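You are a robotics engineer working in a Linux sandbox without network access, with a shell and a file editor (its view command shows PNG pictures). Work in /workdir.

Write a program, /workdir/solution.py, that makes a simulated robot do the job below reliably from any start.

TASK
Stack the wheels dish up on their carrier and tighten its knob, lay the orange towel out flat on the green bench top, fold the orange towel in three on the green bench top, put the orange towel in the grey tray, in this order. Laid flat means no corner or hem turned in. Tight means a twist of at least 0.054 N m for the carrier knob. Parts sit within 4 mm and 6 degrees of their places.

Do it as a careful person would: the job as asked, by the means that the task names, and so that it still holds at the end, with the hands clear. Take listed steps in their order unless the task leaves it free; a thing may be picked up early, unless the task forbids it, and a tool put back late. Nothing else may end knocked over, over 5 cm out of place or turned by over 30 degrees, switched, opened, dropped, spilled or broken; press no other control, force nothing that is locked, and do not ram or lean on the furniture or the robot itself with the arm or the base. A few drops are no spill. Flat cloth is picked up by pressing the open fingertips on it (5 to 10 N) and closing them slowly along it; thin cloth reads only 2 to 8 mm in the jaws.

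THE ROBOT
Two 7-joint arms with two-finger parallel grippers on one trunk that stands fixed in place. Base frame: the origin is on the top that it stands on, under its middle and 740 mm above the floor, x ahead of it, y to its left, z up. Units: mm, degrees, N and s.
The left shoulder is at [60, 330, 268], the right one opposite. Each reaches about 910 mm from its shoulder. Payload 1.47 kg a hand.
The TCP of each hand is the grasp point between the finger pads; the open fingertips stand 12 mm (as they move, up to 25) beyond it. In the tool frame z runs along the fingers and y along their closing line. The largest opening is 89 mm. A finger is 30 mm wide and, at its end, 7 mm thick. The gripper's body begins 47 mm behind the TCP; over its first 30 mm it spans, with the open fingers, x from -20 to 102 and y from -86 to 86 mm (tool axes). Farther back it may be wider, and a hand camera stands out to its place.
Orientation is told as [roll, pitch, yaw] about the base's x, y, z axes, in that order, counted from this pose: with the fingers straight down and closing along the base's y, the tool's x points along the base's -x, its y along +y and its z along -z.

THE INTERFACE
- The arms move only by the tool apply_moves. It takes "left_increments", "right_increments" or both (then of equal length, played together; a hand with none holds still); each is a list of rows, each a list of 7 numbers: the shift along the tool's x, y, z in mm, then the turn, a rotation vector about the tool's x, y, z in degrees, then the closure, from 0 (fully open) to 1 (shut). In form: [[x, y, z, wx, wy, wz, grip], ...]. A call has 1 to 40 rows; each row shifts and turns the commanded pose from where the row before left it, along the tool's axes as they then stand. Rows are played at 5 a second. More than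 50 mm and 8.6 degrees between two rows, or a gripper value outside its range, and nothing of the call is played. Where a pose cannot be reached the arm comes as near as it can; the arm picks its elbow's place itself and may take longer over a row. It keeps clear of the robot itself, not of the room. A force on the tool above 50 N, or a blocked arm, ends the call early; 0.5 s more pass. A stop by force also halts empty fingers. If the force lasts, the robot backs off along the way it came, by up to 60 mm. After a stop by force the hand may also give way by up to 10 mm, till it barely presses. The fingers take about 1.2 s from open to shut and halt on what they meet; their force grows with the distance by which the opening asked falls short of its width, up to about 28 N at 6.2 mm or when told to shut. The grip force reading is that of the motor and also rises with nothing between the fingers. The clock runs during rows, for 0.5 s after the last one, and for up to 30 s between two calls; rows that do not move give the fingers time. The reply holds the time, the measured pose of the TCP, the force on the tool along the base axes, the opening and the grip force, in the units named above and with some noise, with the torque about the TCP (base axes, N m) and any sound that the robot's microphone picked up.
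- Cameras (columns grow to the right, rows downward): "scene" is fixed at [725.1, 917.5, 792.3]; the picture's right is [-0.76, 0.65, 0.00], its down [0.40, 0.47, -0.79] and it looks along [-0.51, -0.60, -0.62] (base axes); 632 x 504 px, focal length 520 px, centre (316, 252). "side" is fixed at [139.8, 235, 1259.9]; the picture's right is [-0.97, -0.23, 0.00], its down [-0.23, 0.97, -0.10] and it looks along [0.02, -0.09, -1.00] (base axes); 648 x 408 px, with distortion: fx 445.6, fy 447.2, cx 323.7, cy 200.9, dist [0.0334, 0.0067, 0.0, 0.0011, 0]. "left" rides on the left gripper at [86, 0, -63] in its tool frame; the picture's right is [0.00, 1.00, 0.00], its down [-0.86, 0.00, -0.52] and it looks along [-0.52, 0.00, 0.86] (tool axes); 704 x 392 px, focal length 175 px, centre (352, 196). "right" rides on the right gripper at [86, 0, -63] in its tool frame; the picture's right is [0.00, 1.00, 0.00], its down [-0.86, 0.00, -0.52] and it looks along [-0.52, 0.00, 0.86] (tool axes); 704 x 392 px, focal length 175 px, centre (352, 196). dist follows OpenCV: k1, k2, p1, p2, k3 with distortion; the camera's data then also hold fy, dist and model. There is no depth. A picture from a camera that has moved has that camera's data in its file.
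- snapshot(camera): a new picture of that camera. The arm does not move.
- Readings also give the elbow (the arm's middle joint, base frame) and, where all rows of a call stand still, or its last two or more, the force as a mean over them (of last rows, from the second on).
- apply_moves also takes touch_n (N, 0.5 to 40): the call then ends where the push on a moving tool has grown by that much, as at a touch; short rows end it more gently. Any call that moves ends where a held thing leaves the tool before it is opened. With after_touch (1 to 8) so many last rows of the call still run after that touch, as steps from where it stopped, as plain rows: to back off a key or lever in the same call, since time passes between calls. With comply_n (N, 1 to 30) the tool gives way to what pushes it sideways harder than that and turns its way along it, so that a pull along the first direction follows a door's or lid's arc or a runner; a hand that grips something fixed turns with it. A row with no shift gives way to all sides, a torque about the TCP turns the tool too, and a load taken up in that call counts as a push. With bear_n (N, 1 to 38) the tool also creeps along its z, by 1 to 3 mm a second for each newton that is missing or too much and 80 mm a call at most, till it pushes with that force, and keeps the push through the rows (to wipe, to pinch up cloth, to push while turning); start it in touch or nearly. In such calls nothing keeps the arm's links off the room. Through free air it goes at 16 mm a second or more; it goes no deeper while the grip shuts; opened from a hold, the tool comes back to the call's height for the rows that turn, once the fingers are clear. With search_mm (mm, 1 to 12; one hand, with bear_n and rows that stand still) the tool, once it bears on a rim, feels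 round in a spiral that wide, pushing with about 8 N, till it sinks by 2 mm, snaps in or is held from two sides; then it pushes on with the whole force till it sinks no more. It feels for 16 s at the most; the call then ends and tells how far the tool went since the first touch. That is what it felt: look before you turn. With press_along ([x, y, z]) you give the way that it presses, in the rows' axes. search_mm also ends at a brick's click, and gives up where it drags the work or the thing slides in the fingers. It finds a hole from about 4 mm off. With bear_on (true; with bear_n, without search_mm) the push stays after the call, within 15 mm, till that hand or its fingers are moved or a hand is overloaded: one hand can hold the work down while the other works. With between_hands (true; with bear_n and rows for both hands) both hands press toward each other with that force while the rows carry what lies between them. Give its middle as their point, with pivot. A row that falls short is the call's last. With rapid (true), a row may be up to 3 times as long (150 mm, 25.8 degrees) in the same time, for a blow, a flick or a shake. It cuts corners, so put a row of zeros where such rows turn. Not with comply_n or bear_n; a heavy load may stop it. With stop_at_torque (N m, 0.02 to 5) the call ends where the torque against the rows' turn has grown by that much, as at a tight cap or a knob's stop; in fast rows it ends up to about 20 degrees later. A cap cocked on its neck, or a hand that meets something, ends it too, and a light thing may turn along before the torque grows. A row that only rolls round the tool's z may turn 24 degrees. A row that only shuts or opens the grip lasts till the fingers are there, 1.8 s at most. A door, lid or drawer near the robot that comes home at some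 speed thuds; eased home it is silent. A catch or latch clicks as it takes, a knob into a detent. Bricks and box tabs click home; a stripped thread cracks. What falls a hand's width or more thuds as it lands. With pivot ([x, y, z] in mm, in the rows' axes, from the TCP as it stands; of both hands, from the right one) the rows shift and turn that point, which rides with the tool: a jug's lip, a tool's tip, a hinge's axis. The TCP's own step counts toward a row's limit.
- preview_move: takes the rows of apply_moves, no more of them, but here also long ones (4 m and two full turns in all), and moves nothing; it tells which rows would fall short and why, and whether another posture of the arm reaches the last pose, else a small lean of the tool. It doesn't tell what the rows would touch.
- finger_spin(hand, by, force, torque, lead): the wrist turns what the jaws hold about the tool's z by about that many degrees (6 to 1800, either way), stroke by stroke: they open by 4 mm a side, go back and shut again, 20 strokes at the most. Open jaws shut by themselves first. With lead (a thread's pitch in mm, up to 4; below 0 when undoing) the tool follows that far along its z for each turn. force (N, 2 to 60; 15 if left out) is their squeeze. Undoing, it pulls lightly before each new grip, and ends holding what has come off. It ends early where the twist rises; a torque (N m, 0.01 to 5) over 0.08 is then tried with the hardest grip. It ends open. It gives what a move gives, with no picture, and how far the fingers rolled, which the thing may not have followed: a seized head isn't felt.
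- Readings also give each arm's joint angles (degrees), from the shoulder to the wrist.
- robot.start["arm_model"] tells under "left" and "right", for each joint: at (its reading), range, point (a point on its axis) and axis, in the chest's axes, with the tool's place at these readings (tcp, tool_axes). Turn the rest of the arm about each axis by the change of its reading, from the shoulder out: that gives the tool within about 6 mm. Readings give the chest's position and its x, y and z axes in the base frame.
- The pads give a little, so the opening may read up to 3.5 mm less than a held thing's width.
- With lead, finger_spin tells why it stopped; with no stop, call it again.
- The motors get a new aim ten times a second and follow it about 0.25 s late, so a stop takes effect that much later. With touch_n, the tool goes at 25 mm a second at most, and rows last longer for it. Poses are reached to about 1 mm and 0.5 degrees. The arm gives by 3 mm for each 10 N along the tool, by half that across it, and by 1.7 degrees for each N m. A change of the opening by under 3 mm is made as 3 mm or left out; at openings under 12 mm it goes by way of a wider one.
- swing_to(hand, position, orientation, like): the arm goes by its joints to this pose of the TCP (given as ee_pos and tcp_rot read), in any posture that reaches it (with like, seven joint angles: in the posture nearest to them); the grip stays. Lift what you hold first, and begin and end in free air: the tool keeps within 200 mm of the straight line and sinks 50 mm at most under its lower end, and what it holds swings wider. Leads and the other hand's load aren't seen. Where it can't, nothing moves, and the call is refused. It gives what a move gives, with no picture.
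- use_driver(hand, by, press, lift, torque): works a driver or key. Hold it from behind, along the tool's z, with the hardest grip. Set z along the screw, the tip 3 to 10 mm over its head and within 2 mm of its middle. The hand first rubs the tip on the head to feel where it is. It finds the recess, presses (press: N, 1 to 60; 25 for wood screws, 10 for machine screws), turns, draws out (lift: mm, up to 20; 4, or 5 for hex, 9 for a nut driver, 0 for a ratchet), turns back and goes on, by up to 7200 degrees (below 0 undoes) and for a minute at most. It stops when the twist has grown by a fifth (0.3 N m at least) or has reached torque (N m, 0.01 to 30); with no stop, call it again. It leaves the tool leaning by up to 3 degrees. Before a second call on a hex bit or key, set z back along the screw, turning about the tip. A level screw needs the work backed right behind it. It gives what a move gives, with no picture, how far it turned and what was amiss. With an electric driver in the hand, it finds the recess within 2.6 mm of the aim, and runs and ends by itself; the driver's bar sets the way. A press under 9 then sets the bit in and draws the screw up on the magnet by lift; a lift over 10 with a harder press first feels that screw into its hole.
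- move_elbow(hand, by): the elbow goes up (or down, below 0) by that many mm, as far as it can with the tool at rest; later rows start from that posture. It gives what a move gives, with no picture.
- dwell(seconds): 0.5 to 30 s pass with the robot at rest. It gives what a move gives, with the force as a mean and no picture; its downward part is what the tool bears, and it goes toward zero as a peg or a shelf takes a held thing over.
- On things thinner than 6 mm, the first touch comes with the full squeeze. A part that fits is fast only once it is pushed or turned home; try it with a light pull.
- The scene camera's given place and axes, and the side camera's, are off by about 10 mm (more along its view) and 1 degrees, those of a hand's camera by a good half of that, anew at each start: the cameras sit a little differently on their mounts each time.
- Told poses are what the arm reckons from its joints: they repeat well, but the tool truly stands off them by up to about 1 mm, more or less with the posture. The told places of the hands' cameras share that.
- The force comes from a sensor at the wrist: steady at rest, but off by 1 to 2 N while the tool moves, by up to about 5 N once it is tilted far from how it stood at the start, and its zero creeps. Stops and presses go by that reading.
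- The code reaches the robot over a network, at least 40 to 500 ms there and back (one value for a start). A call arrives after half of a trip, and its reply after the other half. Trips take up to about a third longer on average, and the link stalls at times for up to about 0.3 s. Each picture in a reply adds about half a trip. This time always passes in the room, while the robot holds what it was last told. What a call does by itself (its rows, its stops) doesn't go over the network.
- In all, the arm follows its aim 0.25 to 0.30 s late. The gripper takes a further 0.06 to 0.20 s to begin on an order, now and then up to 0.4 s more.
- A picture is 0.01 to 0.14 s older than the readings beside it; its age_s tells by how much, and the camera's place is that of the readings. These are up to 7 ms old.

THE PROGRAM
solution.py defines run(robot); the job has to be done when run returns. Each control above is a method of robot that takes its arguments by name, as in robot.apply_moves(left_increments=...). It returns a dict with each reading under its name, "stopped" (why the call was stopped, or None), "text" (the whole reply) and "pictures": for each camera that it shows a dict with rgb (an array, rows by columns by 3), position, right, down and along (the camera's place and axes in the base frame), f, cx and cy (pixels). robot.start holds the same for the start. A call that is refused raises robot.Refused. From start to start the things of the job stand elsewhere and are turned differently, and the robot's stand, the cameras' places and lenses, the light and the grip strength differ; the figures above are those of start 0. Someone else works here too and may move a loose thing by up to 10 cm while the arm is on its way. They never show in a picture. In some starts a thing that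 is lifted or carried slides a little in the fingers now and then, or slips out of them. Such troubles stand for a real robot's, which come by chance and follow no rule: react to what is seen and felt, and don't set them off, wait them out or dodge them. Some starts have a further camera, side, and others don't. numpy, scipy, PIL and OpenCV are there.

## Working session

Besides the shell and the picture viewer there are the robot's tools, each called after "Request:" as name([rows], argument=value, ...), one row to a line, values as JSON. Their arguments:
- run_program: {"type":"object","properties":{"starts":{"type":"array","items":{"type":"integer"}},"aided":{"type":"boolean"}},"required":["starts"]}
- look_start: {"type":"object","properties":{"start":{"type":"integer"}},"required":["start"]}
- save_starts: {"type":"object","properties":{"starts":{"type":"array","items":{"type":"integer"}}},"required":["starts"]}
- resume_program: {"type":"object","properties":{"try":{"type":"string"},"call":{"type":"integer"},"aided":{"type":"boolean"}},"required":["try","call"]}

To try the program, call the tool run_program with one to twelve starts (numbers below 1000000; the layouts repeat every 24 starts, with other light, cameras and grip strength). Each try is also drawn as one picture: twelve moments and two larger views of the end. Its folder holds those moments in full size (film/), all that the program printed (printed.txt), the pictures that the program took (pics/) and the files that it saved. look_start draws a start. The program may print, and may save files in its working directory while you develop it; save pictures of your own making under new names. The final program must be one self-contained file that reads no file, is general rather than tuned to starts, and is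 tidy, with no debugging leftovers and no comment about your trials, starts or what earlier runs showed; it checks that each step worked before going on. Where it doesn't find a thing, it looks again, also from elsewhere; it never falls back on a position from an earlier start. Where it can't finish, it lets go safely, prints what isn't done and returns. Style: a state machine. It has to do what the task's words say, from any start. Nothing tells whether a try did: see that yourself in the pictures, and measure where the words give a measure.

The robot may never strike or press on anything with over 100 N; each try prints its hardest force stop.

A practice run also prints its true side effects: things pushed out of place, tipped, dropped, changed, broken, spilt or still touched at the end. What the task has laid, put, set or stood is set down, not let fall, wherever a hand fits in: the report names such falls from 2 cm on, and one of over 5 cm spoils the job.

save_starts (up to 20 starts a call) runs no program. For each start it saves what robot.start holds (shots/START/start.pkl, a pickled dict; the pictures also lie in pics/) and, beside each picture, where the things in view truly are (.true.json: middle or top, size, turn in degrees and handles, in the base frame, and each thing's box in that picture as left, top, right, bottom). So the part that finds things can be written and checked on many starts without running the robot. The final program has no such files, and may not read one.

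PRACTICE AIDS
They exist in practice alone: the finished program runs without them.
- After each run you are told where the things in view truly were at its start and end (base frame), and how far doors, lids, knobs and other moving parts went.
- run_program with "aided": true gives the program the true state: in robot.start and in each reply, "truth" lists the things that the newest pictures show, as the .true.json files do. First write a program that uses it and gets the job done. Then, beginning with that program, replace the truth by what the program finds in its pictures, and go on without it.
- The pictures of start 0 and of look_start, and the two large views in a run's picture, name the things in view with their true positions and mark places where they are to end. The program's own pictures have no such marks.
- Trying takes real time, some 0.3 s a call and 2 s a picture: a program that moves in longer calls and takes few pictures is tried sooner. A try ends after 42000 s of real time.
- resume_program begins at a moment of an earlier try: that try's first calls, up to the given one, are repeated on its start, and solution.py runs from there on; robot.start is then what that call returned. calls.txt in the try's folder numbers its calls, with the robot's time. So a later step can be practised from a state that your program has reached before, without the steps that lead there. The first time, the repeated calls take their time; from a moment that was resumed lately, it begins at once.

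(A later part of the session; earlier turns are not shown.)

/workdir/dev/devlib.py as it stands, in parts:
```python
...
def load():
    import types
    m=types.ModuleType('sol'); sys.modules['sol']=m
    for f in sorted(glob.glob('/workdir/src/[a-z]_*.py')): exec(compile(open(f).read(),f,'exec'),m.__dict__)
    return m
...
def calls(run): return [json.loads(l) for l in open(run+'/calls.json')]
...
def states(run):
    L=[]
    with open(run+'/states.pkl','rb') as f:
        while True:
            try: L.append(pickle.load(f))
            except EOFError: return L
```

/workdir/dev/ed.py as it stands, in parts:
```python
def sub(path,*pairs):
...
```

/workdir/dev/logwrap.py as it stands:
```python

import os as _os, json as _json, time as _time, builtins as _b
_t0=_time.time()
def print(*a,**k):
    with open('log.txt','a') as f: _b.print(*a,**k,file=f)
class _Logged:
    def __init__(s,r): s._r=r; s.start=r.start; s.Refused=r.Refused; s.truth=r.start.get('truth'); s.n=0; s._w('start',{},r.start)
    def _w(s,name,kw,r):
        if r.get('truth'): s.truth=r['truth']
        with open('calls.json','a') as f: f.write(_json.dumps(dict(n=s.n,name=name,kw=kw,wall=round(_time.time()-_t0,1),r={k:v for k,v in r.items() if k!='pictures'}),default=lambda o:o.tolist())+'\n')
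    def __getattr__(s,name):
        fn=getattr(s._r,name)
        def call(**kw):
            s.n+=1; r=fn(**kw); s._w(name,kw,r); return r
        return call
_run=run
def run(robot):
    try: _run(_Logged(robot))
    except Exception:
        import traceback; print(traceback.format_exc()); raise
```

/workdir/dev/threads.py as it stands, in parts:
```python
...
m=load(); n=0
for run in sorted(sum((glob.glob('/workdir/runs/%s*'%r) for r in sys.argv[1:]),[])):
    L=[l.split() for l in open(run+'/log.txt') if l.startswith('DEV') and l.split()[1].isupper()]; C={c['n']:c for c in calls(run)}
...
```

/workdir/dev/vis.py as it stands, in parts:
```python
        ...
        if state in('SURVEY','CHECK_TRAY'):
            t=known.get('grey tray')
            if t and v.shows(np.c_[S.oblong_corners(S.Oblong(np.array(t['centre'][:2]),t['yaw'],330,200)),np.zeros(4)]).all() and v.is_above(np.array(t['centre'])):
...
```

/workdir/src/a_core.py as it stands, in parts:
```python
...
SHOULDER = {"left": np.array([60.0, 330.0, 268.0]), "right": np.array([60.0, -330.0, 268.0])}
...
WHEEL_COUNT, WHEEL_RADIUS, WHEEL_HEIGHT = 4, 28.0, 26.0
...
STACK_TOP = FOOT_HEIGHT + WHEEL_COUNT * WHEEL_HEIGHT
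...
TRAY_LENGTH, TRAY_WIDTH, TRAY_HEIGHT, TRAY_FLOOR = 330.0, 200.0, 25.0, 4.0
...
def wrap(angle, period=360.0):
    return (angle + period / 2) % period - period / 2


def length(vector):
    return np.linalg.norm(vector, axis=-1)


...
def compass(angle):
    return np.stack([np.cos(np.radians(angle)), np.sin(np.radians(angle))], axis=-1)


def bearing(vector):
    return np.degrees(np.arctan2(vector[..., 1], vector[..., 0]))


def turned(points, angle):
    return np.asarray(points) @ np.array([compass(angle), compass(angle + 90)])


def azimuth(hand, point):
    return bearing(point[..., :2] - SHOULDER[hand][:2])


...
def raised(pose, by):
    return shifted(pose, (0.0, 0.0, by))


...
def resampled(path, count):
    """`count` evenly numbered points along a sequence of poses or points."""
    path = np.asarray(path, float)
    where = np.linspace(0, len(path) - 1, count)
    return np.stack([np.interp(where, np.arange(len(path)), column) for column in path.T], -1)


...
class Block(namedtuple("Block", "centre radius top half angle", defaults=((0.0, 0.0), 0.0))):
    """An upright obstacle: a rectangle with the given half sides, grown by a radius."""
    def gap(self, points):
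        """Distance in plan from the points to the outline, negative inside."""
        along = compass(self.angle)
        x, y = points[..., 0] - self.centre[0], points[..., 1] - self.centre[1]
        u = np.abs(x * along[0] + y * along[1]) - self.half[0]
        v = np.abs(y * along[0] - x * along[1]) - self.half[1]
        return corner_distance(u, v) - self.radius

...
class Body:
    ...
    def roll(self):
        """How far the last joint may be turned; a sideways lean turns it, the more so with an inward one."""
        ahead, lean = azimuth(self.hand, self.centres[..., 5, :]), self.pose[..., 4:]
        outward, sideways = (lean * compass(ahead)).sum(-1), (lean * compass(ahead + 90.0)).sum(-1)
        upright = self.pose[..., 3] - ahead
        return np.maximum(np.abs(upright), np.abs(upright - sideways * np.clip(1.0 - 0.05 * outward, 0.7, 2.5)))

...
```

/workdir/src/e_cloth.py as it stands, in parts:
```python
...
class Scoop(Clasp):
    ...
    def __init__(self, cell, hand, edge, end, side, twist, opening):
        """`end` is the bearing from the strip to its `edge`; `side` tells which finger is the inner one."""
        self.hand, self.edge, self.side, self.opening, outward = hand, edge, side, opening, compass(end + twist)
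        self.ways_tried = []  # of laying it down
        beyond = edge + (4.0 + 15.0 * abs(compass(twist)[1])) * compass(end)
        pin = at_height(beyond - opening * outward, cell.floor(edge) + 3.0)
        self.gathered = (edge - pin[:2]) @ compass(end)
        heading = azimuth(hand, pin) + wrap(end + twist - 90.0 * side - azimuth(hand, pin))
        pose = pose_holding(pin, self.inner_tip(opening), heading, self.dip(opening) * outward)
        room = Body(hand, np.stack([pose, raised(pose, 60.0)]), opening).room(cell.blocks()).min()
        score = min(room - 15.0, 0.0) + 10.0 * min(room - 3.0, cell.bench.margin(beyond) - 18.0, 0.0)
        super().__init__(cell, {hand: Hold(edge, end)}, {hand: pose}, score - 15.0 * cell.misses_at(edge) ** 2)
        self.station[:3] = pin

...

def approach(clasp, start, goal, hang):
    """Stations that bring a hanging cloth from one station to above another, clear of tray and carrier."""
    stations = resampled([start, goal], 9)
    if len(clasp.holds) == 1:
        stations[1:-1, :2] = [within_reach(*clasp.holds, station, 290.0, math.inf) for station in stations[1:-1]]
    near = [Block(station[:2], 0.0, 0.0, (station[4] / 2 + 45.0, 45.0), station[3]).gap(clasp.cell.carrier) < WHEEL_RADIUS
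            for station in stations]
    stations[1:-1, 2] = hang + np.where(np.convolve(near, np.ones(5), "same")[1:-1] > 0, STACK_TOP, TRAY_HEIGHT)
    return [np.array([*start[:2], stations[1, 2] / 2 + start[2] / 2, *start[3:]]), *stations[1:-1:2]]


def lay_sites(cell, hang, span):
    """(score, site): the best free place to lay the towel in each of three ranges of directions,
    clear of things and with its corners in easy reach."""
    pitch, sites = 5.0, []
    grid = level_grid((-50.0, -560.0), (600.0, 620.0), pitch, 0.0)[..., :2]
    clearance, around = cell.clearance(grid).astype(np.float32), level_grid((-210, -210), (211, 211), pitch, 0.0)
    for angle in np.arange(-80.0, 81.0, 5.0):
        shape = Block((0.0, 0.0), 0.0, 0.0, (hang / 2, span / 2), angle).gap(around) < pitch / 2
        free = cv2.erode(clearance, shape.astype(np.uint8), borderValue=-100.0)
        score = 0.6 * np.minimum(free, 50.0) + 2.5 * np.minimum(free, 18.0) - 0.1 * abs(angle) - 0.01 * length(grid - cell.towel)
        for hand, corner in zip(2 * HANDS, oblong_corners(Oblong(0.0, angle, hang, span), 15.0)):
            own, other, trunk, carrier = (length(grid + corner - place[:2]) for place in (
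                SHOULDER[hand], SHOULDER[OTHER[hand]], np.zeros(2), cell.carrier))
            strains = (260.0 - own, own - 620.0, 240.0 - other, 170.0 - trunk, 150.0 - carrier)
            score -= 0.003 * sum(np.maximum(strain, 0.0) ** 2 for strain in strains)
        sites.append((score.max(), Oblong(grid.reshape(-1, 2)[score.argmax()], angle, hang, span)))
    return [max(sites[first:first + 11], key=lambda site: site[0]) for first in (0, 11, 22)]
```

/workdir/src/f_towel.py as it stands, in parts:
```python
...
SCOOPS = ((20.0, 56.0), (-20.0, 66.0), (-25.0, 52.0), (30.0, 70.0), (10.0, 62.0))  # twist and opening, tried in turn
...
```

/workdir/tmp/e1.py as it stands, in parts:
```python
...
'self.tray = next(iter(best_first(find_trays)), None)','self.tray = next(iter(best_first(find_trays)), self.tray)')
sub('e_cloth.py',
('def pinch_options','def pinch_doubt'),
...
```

View /workdir/runs/023_start121/film.png

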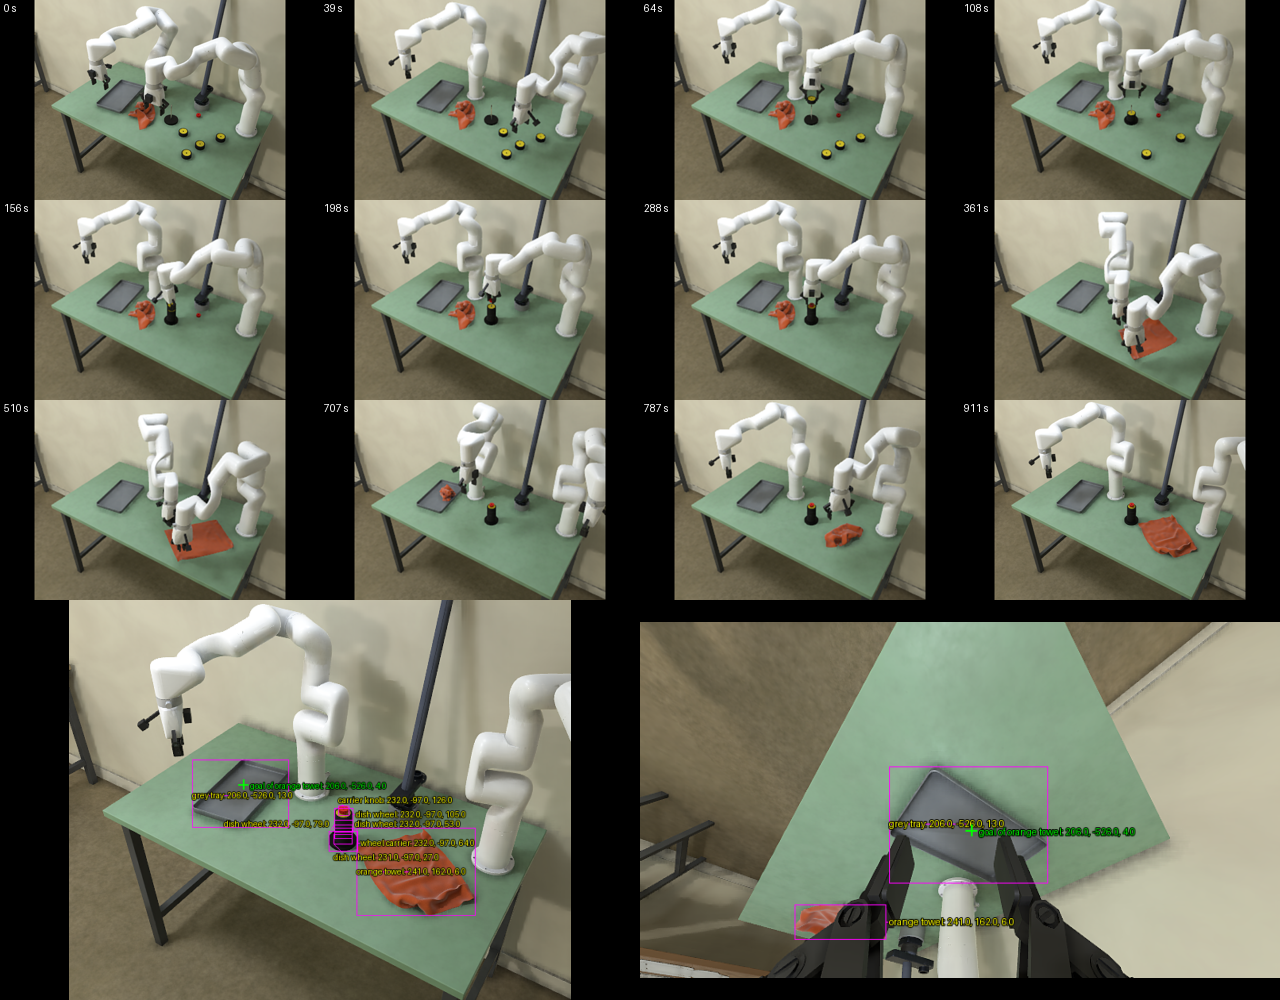

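```bash
cd /workdir; python3 - <<'E'
import sys; sys.path.insert(0,'dev')
from ed import sub
sub('e_cloth.py',("def approach(","def lay_sites("),'''def approach(clasp, start, goal, hang):
    """Stations that bring a hanging cloth from one station to above another, clear of tray and carrier.
    A single hand goes round its shoulder, at a distance that keeps the elbow off the wall."""
    stations = resampled([start, goal], 9)
    if len(clasp.holds) == 1:
        hand, = clasp.holds
        angle, reach = resampled([(azimuth(hand, end), length(end[:2] - SHOULDER[hand][:2])) for end in (start, goal)], 9).T
        stations[1:-1, :2] = (SHOULDER[hand][:2] + compass(angle) * np.maximum(reach, 330.0)[:, None])[1:-1]
    near = [Block(station[:2], 0.0, 0.0, (station[4] / 2 + 45.0, 45.0), station[3]).gap(clasp.cell.carrier) < WHEEL_RADIUS
            for station in stations]
    stations[1:-1, 2] = hang + np.where(np.convolve(near, np.ones(5), "same")[1:-1] > 0, STACK_TOP, TRAY_HEIGHT)
    climb = stations[1, 2] - start[2]
    return [raised(start, climb / 2)] * int(climb > 20.0) + list(stations[1:-1:2])


''')
E
python3 dev/fromstate.py STOW_TOWEL 1 '023*' '020*' 2>&1 | cut -c1-200; cat dev/tops2.py; python3 dev/tops2.py 023_start114 023_start99
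```

```text
020_start105 CHECK_TRAY gap 94 J4 171 el 0 carry 0.0 [ 510. -506.  262.  168.    0.] | carry -2.0 [ 224. -443.    8.  168.    0.] | lean [21.  2.] 
020_start106 CHECK_TRAY gap 89 J4 153 el 0 carry 0.0 [ 506. -540.  272. -159.    0.] | tray moved Fit(centre=array([ 308.4, -616. ]), angle=21.10605806990432, grown=-0.876802060814844, share=1.0) Fit(
020_start109 CHECK_TRAY gap 57 J4 167 el 0 carry 0.0 [ 543. -546.  280.  169.    0.] | tray moved Fit(centre=array([ 334.5, -505.1]), angle=-11.004134892536833, grown=-0.6357808513460664, share=1.0) F
020_start110 CHECK_TRAY gap 43 J4 173 el 0 carry 0.0 [ 491. -716.  280.  153.    0.] | carry 0.0 [ 215. -577.    9.  153.    0.] | lean [-2.  3.] 
020_start111 CHECK_TRAY gap 118 J4 164 el 0 carry 0.0 [ 536. -412.  272.  196.    0.] | tray moved Fit(centre=array([ 331.9, -469.6]), angle=15.715554192635512, grown=-0.787867155809056, share=1.0) Fi
020_start112 CHECK_TRAY gap 113 J4 169 el 0 carry 0.0 [ 548. -367.  272.  184.    0.] | carry -2.0 [ 246. -387.    9.  184.    0.] | lean [21. -2.] 
020_start121 CHECK_TRAY gap 42 J4 163 el 1 carry 0.0 [  -4. -553.  280.    8.    0.] | carry -0.6 [ 303. -511.    9.    8.    0.] | lean [ 4. -1.] 
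020_start124 CHECK_TRAY gap 44 J4 164 el 2 carry 0.0 [ -17. -564.  280.    6.    0.] | carry -0.2 [ 291. -534.    9.    6.    0.] | lean [ 4. -1.] 
023_start102 CHECK_TRAY gap 35 J4 164 el 0 carry -0.0 [ 429. -502.  272. -166.    0.] | carry -1.0 [ 136. -577.    9. -166.    0.] | lean [ -3. -14.] 
023_start104 CHECK_TRAY gap 79 J4 172 el 0 carry 0.0 [ 543. -394.  262.  173.    0.] | tray moved Fit(centre=array([ 332.5, -366.8]), angle=-7.480725586842738, grown=-1.413146493101873, share=0.988636
023_start105 CHECK_TRAY gap 59 J4 166 el 0 carry 0.0 [ 510. -506.  272.  168.    0.] | carry -2.0 [ 215. -441.    9.  168.    0.] | lean [  8. -24.] 
023_start106 CHECK_TRAY gap 138 J4 153 el 0 carry -0.1 [ 506. -540.  272. -159.    0.] | tray moved Fit(centre=array([ 308.3, -616.3]), angle=21.10559846475457, grown=-1.1285585659165303, share=1.0) F
023_start109 CHECK_TRAY gap 36 J4 156 el 4 carry -0.1 [ 126. -463.  280.  -11.    0.] | carry -0.4 [ 429. -522.    9.  -11.    0.] | lean [ 3. -2.] 
023_start115 CHECK_TRAY gap 39 J4 165 el 1 carry 0.0 [  35. -542.  262.    6.    0.] | carry -0.3 [ 327. -513.    8.    6.    0.] | lean [ 4. -1.] 
023_start121 CHECK_TRAY gap 35 J4 165 el 2 carry 0.0 [  -4. -553.  262.    8.    0.] | carry -0.8 [ 287. -513.    8.    8.    0.] | lean [ 4. -1.] 
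/023_start97 CHECK_TRAY gap 38 J4 163 el 2 carry 0.0 [  -3. -555.  272.    8.    0.] | carry -0.6 [ 296. -513.    9.    8.    0.] | lean [3. 2.] 
"""tops2.py RUN_startS[:first[:count]] ...: rectified first look of each CHECK_TOWEL with the pinches that follow"""
import sys,re; sys.path.insert(0,'/workdir/dev')
from devlib import *
S=load(); R=int(os.environ.get('R',215)); K=float(os.environ.get('K',1.5)); ims=[]
for a in sys.argv[1:]:
    name,*rest=a.split(':'); run='/workdir/runs/'+name; F,N=(list(map(int,rest))+[0,99][len(rest):])
    L=open(run+'/log.txt').read().split('\n'); SH=shots(run); M=[(i,m[1],int(m[2])) for i,l in enumerate(L) for m in [re.match(r'DEV ([A-Z_]+) (\d+) ',l)] if m]+[(len(L),'END',10**6)]*2
    for k in [k for k,m in enumerate(M) if m[1] in('CHECK_TOWEL','CHECK_TRAY')][F:][:N]:
        outs=[l for l in L[M[k][0]:M[k+1][0]] if l.startswith('DEV outline')]
        if not outs: continue
        c=np.array([float(x) for x in re.findall(r'-?\d+\.?',outs[-1])][:2]); sh=[s for s in SH if M[k][2]<s[4]<=M[k+1][2]]
        f,cam,last,tr,n=[s for s in sh if s[2][s[1]+'_ee_pos'][2]>200][-1]; v=S.View(pic(f)); g=S.level_grid(c-R,c+R,K,2.0)
        im=np.dstack([v.sample(v.picture['rgb'][...,q],g,0) for q in (2,1,0)]).astype(np.uint8); im=np.ascontiguousarray(im.transpose(1,0,2)[::-1,::-1])
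        P=lambda p:(int((R-(p[1]-c[1]))/K),int((R-(p[0]-c[0]))/K)); t=[x for x in tr or [] if x['name']=='orange towel']
        pin=next((m for m in L[M[k+1][0]:M[k+2][0]] if m.startswith('DEV pinch')),'')
        for p in [[float(x) for x in a.split(',')] for a in re.findall(r'array\(\[(.*?)\]',pin)]: d=17*S.compass(p[3]+90); cv2.line(im,P(p[:2]+d),P(p[:2]-d),(255,255,255))
        for q,p in enumerate(t[0]['own_corners'] if t else []): cv2.putText(im,str(q),(P(p)[0]-3,P(p)[1]+3),0,.35,(0,0,0))
        cv2.putText(im,name.split('start')[1]+f' #{n}'+(f" {t[0]['lies_open']} z{t[0]['top_z']:.0f}" if t else '')+' '+M[k+1][1][:4],(4,14),0,.5,(255,255,255)); ims.append(im)
cv2.imwrite('/workdir/tmp/a.png',grid(ims,int(os.environ.get('C',6))))
```

View /workdir/tmp/a.png

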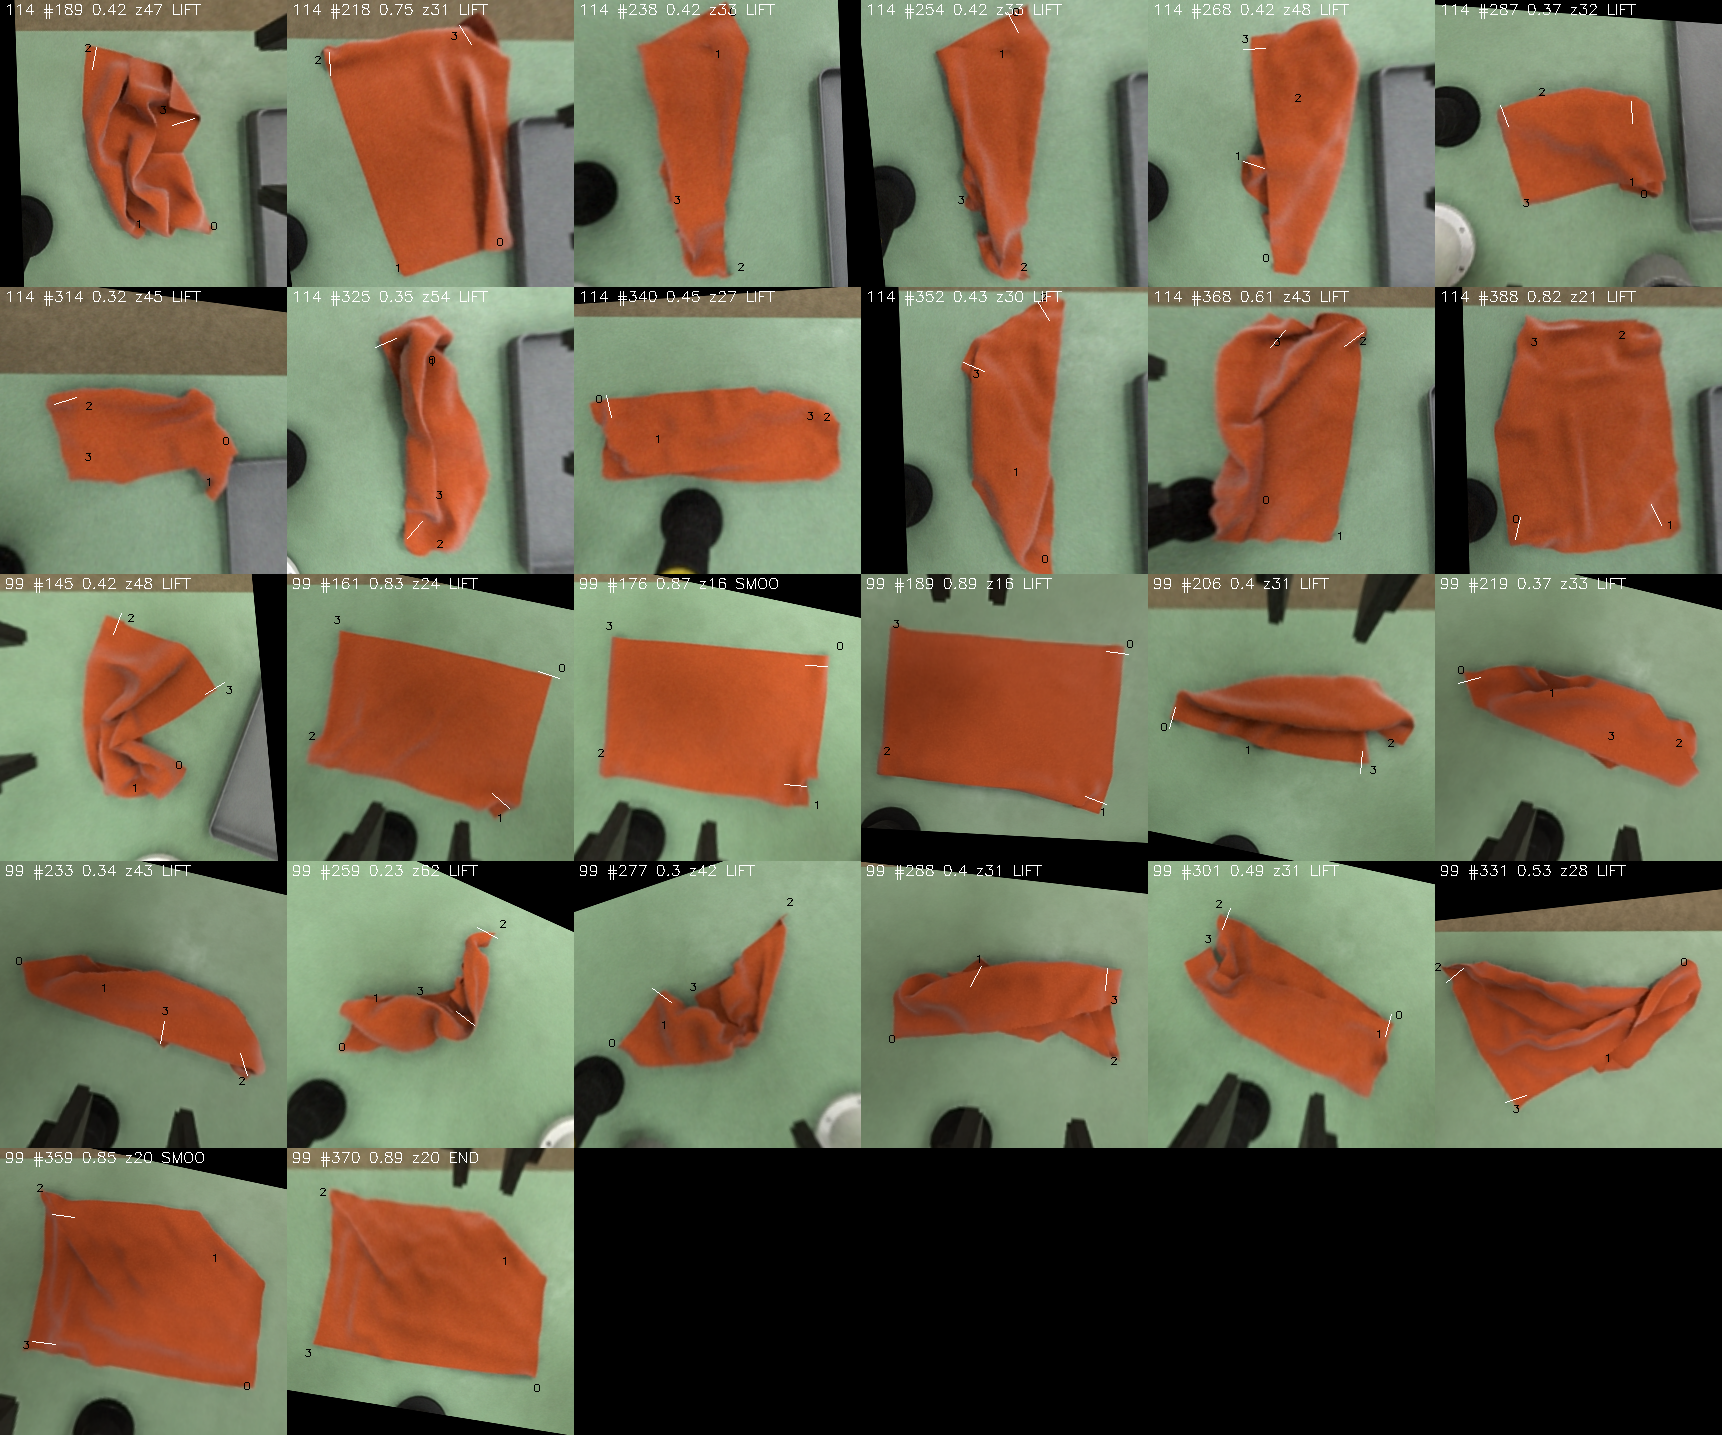

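```bash
cd /workdir; python3 dev/tops2.py 023_start124 023_start104:9; grep "DEV hem\|DEV flat\|DEV drag" runs/023_start124/log.txt | cut -c5- | tr '\n' ';' | sed 's/;drag/\ndrag/g' | cut -c1-200
```

```text
hem 336 [ -3.  -7.  -4.  -3. -69.];hem 516 [-22.  -5.  -4.   8. -33.];flat [291. 336.] 50.8
drag 336 45.0 -4;hem 335 [ -5.  -7.  -4.  -4. -27.];hem 515 [ -4.  -7.  -6.  14. -57.];flat [324. 341.] 18.0
drag 515 15.0 -16;hem 334 [ -9.  -7.  -5.  -4. -35.];hem 514 [ -7.  -7.  -6.   8. -42.];flat [331. 346.] 10.8
drag 334 15.0 -3;hem 334 [-11.  -7.  -5.  -4. -21.];hem 514 [ -5.  -7.  -6.   8. -55.];flat [333. 345.] 8.7
drag 514 25.0 -16;hem 334 [ -5.  -7.  -4.  -5. -46.];hem 514 [-11.  -7.  -6.   6. -30.];flat [333. 344.] 8.6;hem 145 [ -6.  -7.  -6.   5. -85.];hem 325 [-22.  -7.  -6.  -6. -28.];flat [332. 317.] 25.2
drag 505 25.0 -12;hem 324 [-14.  -7.  -4.  -4. -38.];hem 504 [-11.  -7.  -6.   6. -61.];flat [333. 344.] 9.4
drag 324 20.0 -7;hem 324 [-16.  -7.  -5.  -4. -19.];hem 504 [ -6.  -7.  -5.   5. -79.];flat [334. 346.] 7.8
drag 504 25.0 -11;hem 322 [-14.  -7.  -5.  -5. -40.];hem 502 [ -9.  -7.  -5.   4. -58.];flat [334. 346.] 7.6
drag 322 25.0 -10;hem 322 [-11.  -7.  -5.  -4. -23.];hem 502 [ -6.  -7.  -5.   5. -81.];flat [333. 345.] 9.1;
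```

View /workdir/tmp/a.png

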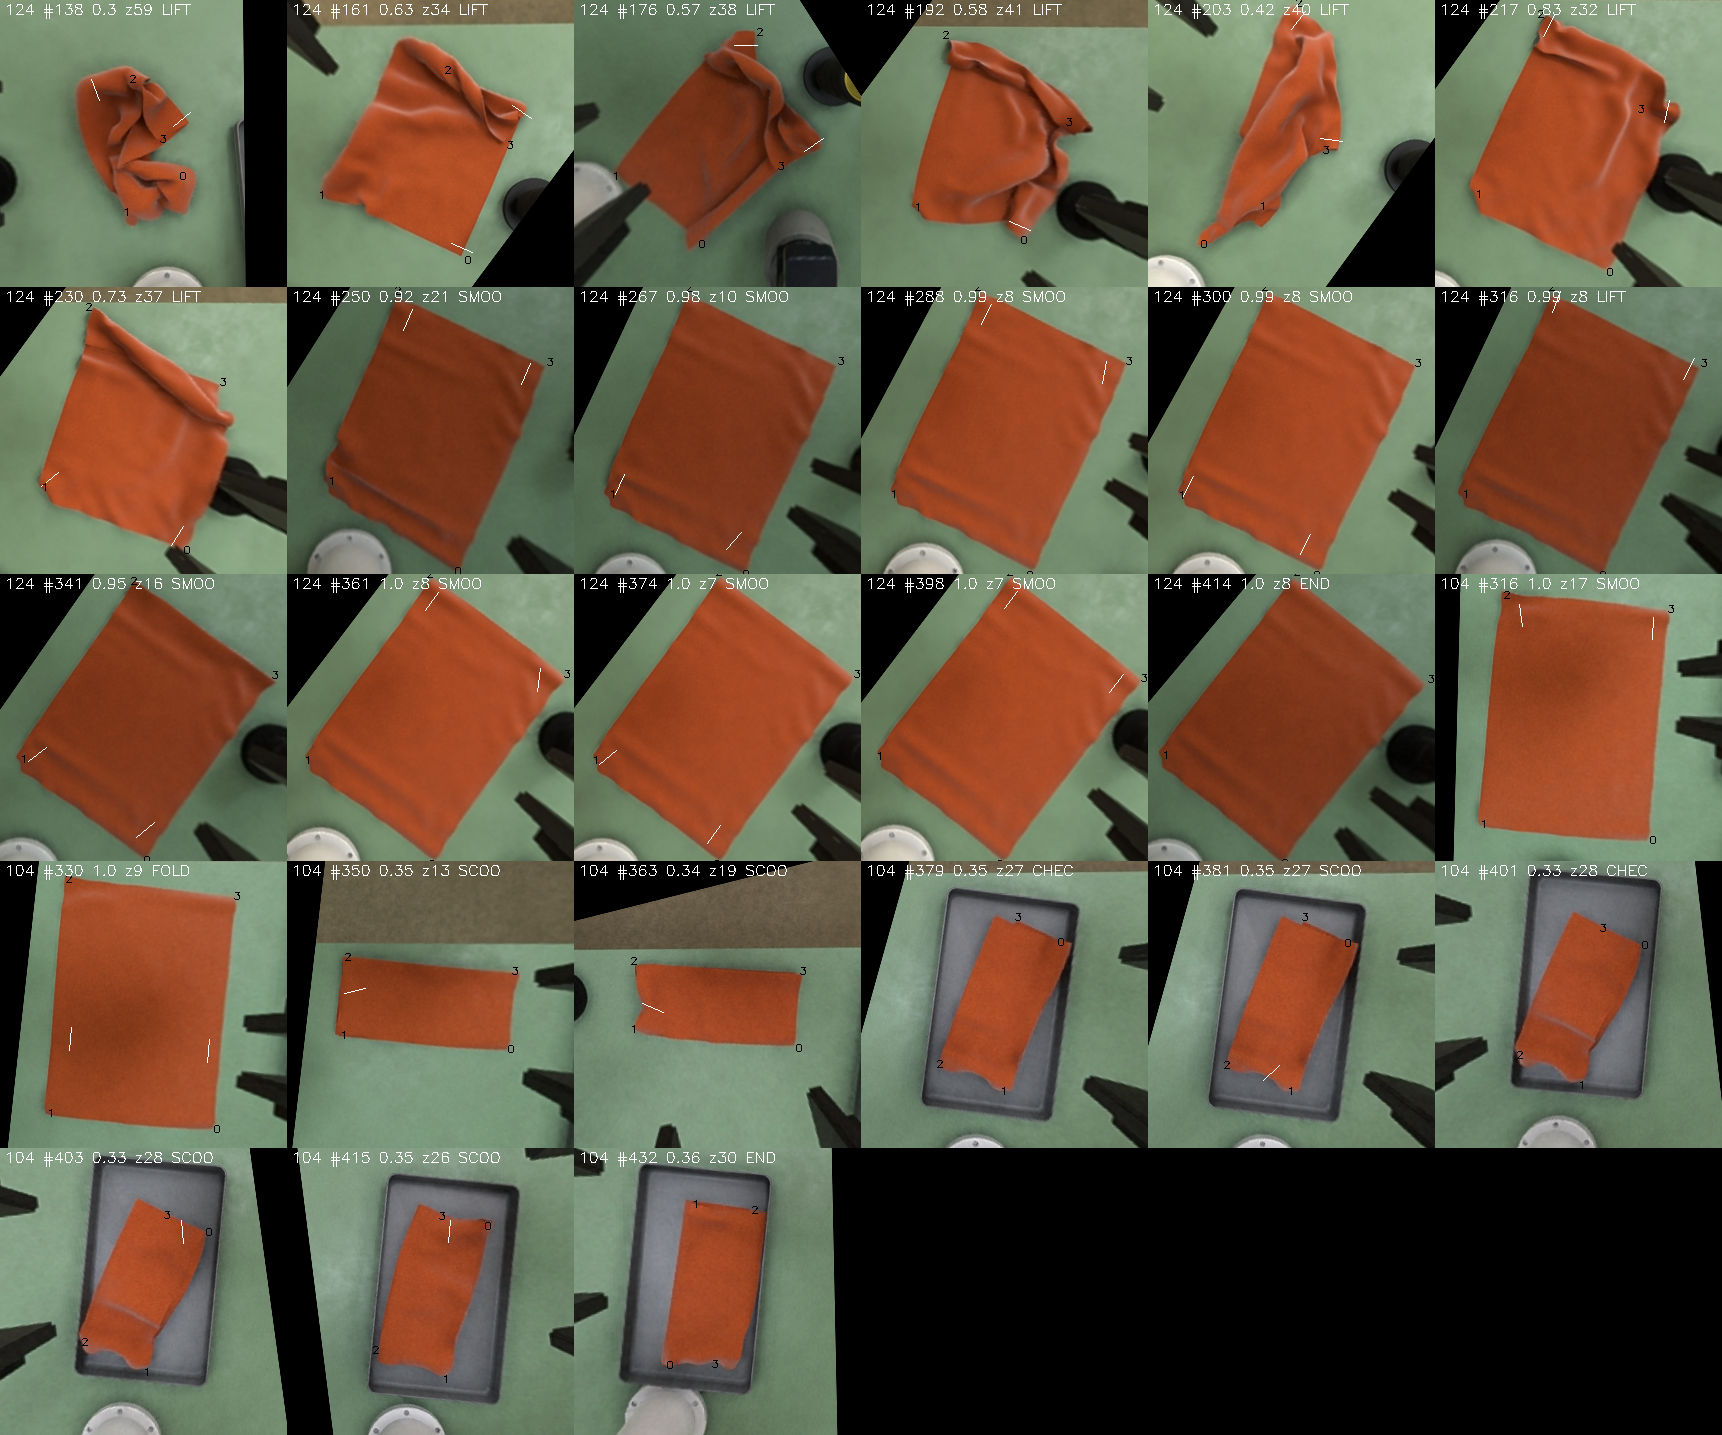

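```bash
cd /workdir; cat > dev/stows.py <<'E'
import sys; sys.path.insert(0,'/workdir/dev')
from devlib import *
m=load()
for run in sorted(sum((glob.glob('/workdir/runs/%s*'%r) for r in sys.argv[1:]),[])):
    if not os.path.exists(run+'/states.pkl'): continue
    S=states(run); C=calls(run)
    def truth(n,name,back=False):
        for c in (C[::-1] if back else C):
            if (c['n']<=n if back else c['n']>n):
                t=[t for t in c['r'].get('truth') or [] if t['name']==name and 'centre' in t or t['name']==name and 'own_corners' in t]
                if t: return t[0]
    for s,nx in zip(S,S[1:]):
        if s['state']=='STOW_TOWEL' and nx['state']=='CHECK_TRAY':
            sc=nx['towel']['clasp'][2]; way=sc['ways_tried'][1][-1][1]; tw=m.SCOOPS[(nx['towel']['scoops'][1]-1)%5][0]
            t=truth(nx['n'],'orange towel'); tr=truth(nx['n'],'grey tray'); t0=truth(s['n'],'grey tray',True)
            P=m.turned(np.array(t['own_corners'])[:,:2]-tr['centre'][:2],-(way+m.wrap(tr['yaw']+90-way,180)))
            o=np.argsort(P[:,0]); tail,head=P[o[:2]],P[o[2:]]
            print(run[-12:].replace('start',''),'tw',tw,'side',sc['side'][1],'tail',tail.mean(0).round(),'head',head.mean(0).round(),'skew %.0f'%m.bearing(head.mean(0)-tail.mean(0)),'maxy %.0f'%np.abs(P[:,1]).max(),'top',t['top_z'],'tray',m.turned(np.subtract(tr['centre'],t0['centre'])[:2],-way).round())
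E
python3 dev/stows.py 017 019 020 023; cat > dev/flats.py <<'E'
import sys; sys.path.insert(0,'/workdir/dev')
from devlib import *
for run in sorted(sum((glob.glob('/workdir/runs/%s*'%r) for r in sys.argv[1:]),[])):
    o=[]
    for c in calls(run):
        for t in c['r'].get('truth') or []:
            if t['name']=='orange towel' and t['lies_open']>0.93:
                P=np.array(t['own_corners'])[:,:2]; d=np.linalg.norm(P-np.roll(P,-1,0),axis=1); d=d-np.where(d>300,356,254)
                w=int(-np.max([d+np.roll(d,1)],0).min())
                if not o or abs(o[-1]-w)>2: o.append(w)
    print(run[-12:].replace('start',''),o,end='; ')
E
python3 dev/flats.py 016 017 019 020 023
```

```text
016_100 [26, 12, 26, 21, 14, 17, 42, 37, 44, 39, 35, 42, 50, 44, 35, 39, 36, 39, 44, 34, 37, 33, 36, 46, 34, 39, 42, 35, 38, 33, 40, 45, 35, 38, 32, 35, 38, 35, 43, 49, 35, 38, 35, 38, 51, 38, 42, 39, 36, 60, 52, 56, 60, 53, 57, 51, 56, 59, 44, 65, 48, 53]; 016_102 [50, 34, 27, 20, 16, 19, 36, 32, 6, 11, 82, 85, 75, 67, 58, 61, 57, 78, 61, 57, 60, 74, 78, 56, 76, 71, 53, 57, 52, 56, 78, 54, 60, 54, 57, 74, 52, 56]; 016_110 [25, 37, 16, 13, 5, 8, 4]; 016_111 [33, 23, 7]; 016_113 [18, 30, 50, 54, 42, 39, 42, 45, 35, 41, 38, 23, 54, 59, 40, 44, 41, 45, 39, 25, 52, 55, 38, 41, 46, 39, 42, 38, 25, 53, 56, 40, 43, 38, 41, 46, 36, 41, 25, 53, 56, 40, 44, 41, 38, 41, 44, 37, 66, 53, 57, 38, 43, 39, 42, 36, 40, 37, 23, 54, 57, 38, 41, 38, 41, 36, 40, 16, 59, 53, 56, 51, 54, 57, 79, 65, 57, 53, 56, 50, 54, 70, 57, 52, 48]; 016_114 [65, 71, 68, 53, 21, 24, 31, 28, 19]; s/016_7 [19, 14, 11, 31, 21, 4, 29, 25, 8, 11, 74, 52, 57, 62, 49, 53, 50, 54, 43, 49, 52, 59, 55, 47, 52]; s/016_9 []; /016_96 [45, 27, 7]; /016_97 [53, 45, 25, 29, 25, 11, 17, 13, 51, 47, 33, 18, 12, 6, 11, 44, 47, 92, 85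, 57]; /016_98 [54, 26, 12]; /016_99 [85, 102, 62, 108, 83, 65, 59, 49, 42, 47, 66, 59, 45, 49, 41, 47, 24, 20, 17, 45, 40, 23, 19, 22, 14, 17, 50, 47, 23, 18, 14, 17, 46, 42, 28, 18, 34, 29, 21, 24, 52, 49, 39]; 017_100 []; 017_101 [34, 20, 17, 45, 53, 2, 5]; 017_102 [44, 20, 16, 13, 4, 8]; 017_107 []; 017_108 [40, 18, 9]; 017_110 [20, 42, 36, 16, 9, 40, 30, 20, 38, 18, 13, 7]; 017_113 [25, 14]; 017_115 []; s/017_7 [42, 32, 35, 9]; /017_97 [14, 3, 7, 79, 83]; /017_98 []; /017_99 [35, 9, 2, 5]; 019_100 []; 019_101 []; 019_102 []; 019_107 []; 019_108 []; 019_110 []; 019_111 []; 019_114 []; 019_115 []; /019_96 []; /019_97 []; /019_99 []; 020_104 [110, 103]; 020_105 [73, 76, 81, 72, 42, 18, 11, 2]; 020_106 [35, 20, 10, 14, 17]; 020_108 []; 020_109 [11, 14]; 020_110 [25, 12]; 020_111 [35, 32, 8, 11]; 020_112 [49, 37, 27, 47, 38, 34]; 020_114 []; 020_115 [71, 77, 70, 73, 37, 28, 8, 11]; 020_121 [27, 22, 8]; 020_124 [18, 7]; 023_102 [44, 16, 11, 2, 5, 8]; 023_104 [79, 54, 37, 28, 31, 24, 28, 59, 44, 24, 17, 12, 6]; 023_105 [75, 44, 19, 11]; 023_106 [47, 22, 14, 8, 12, 17]; 023_108 []; 023_109 [76, 80, 77, 74, 77, 32, 22, 1, 5]; 023_114 []; 023_115 [67, 29, 26, 23, 0, 4]; 023_121 [37, 28, 20, 14, 20, 6, 13]; 023_124 [44, 47, 34, 38, 35, 38, 27, 34, 65, 59, 56, 27, 33, 29, 32, 29, 22, 28]; /023_97 [42, 39, 36, 9, 14]; /023_99 []; Traceback (most recent call last):
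  File "/workdir/dev/stows.py", line 14, in <module>
    sc=nx['towel']['clasp'][2]; way=sc['ways_tried'][1][-1][1]; tw=m.SCOOPS[(nx['towel']['scoops'][1]-1)%5][0]
                                    ~~^^^^^^^^^^^^^^
KeyError: 'ways_tried'
```

```bash
cd /workdir; ls; wc -l src/*.py; ls dev; cat dev/build.sh
```

```text
__pycache__
dev
pics
runs
shots
solution.py
src
start0
tmp
   495 src/a_core.py
   447 src/b_vision.py
   241 src/c_cell.py
   396 src/d_wheels.py
   317 src/e_cloth.py
   357 src/f_towel.py
    91 src/z_run.py
  2344 total
askew.py
at.py
base0.py
brief.py
build.sh
corner.py
devlib.py
dry.py
dryall.sh
dryx.py
e1.py
e2.py
e3.py
ear.py
ed.py
fake.py
fakebot.py
flats.py
folded.py
foldmove.py
fromstate.py
held.py
jumps.py
knob.py
leans.py
lifts.py
logwrap.py
mont.py
mounts.json
ops.py
parts.py
pinch.py
plan.py
replay.py
resume.py
rooms.py
rs.py
short.py
show.py
slips.py
sn.py
spin.py
states.py
story.py
stowpics.py
stows.py
tale.py
threads.py
tops.py
tops2.py
tuck.py
turns.py
vis.py
wallfit.py
x10.py
x11.py
x6.py
x7.py
x8.py
x9.py
xb.sh
xv.sh
zoom.py
#!/bin/bash
# build.sh dev|final
cd /workdir
if [ "$1" = final ]; then cat src/[a-z]_*.py | grep -v '"DEV\|# DEV' > solution.py; else cat src/[a-z]_*.py dev/logwrap.py dev/states.py $2 > solution.py; fi
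python3 -m py_compile solution.py && wc -l solution.py
```

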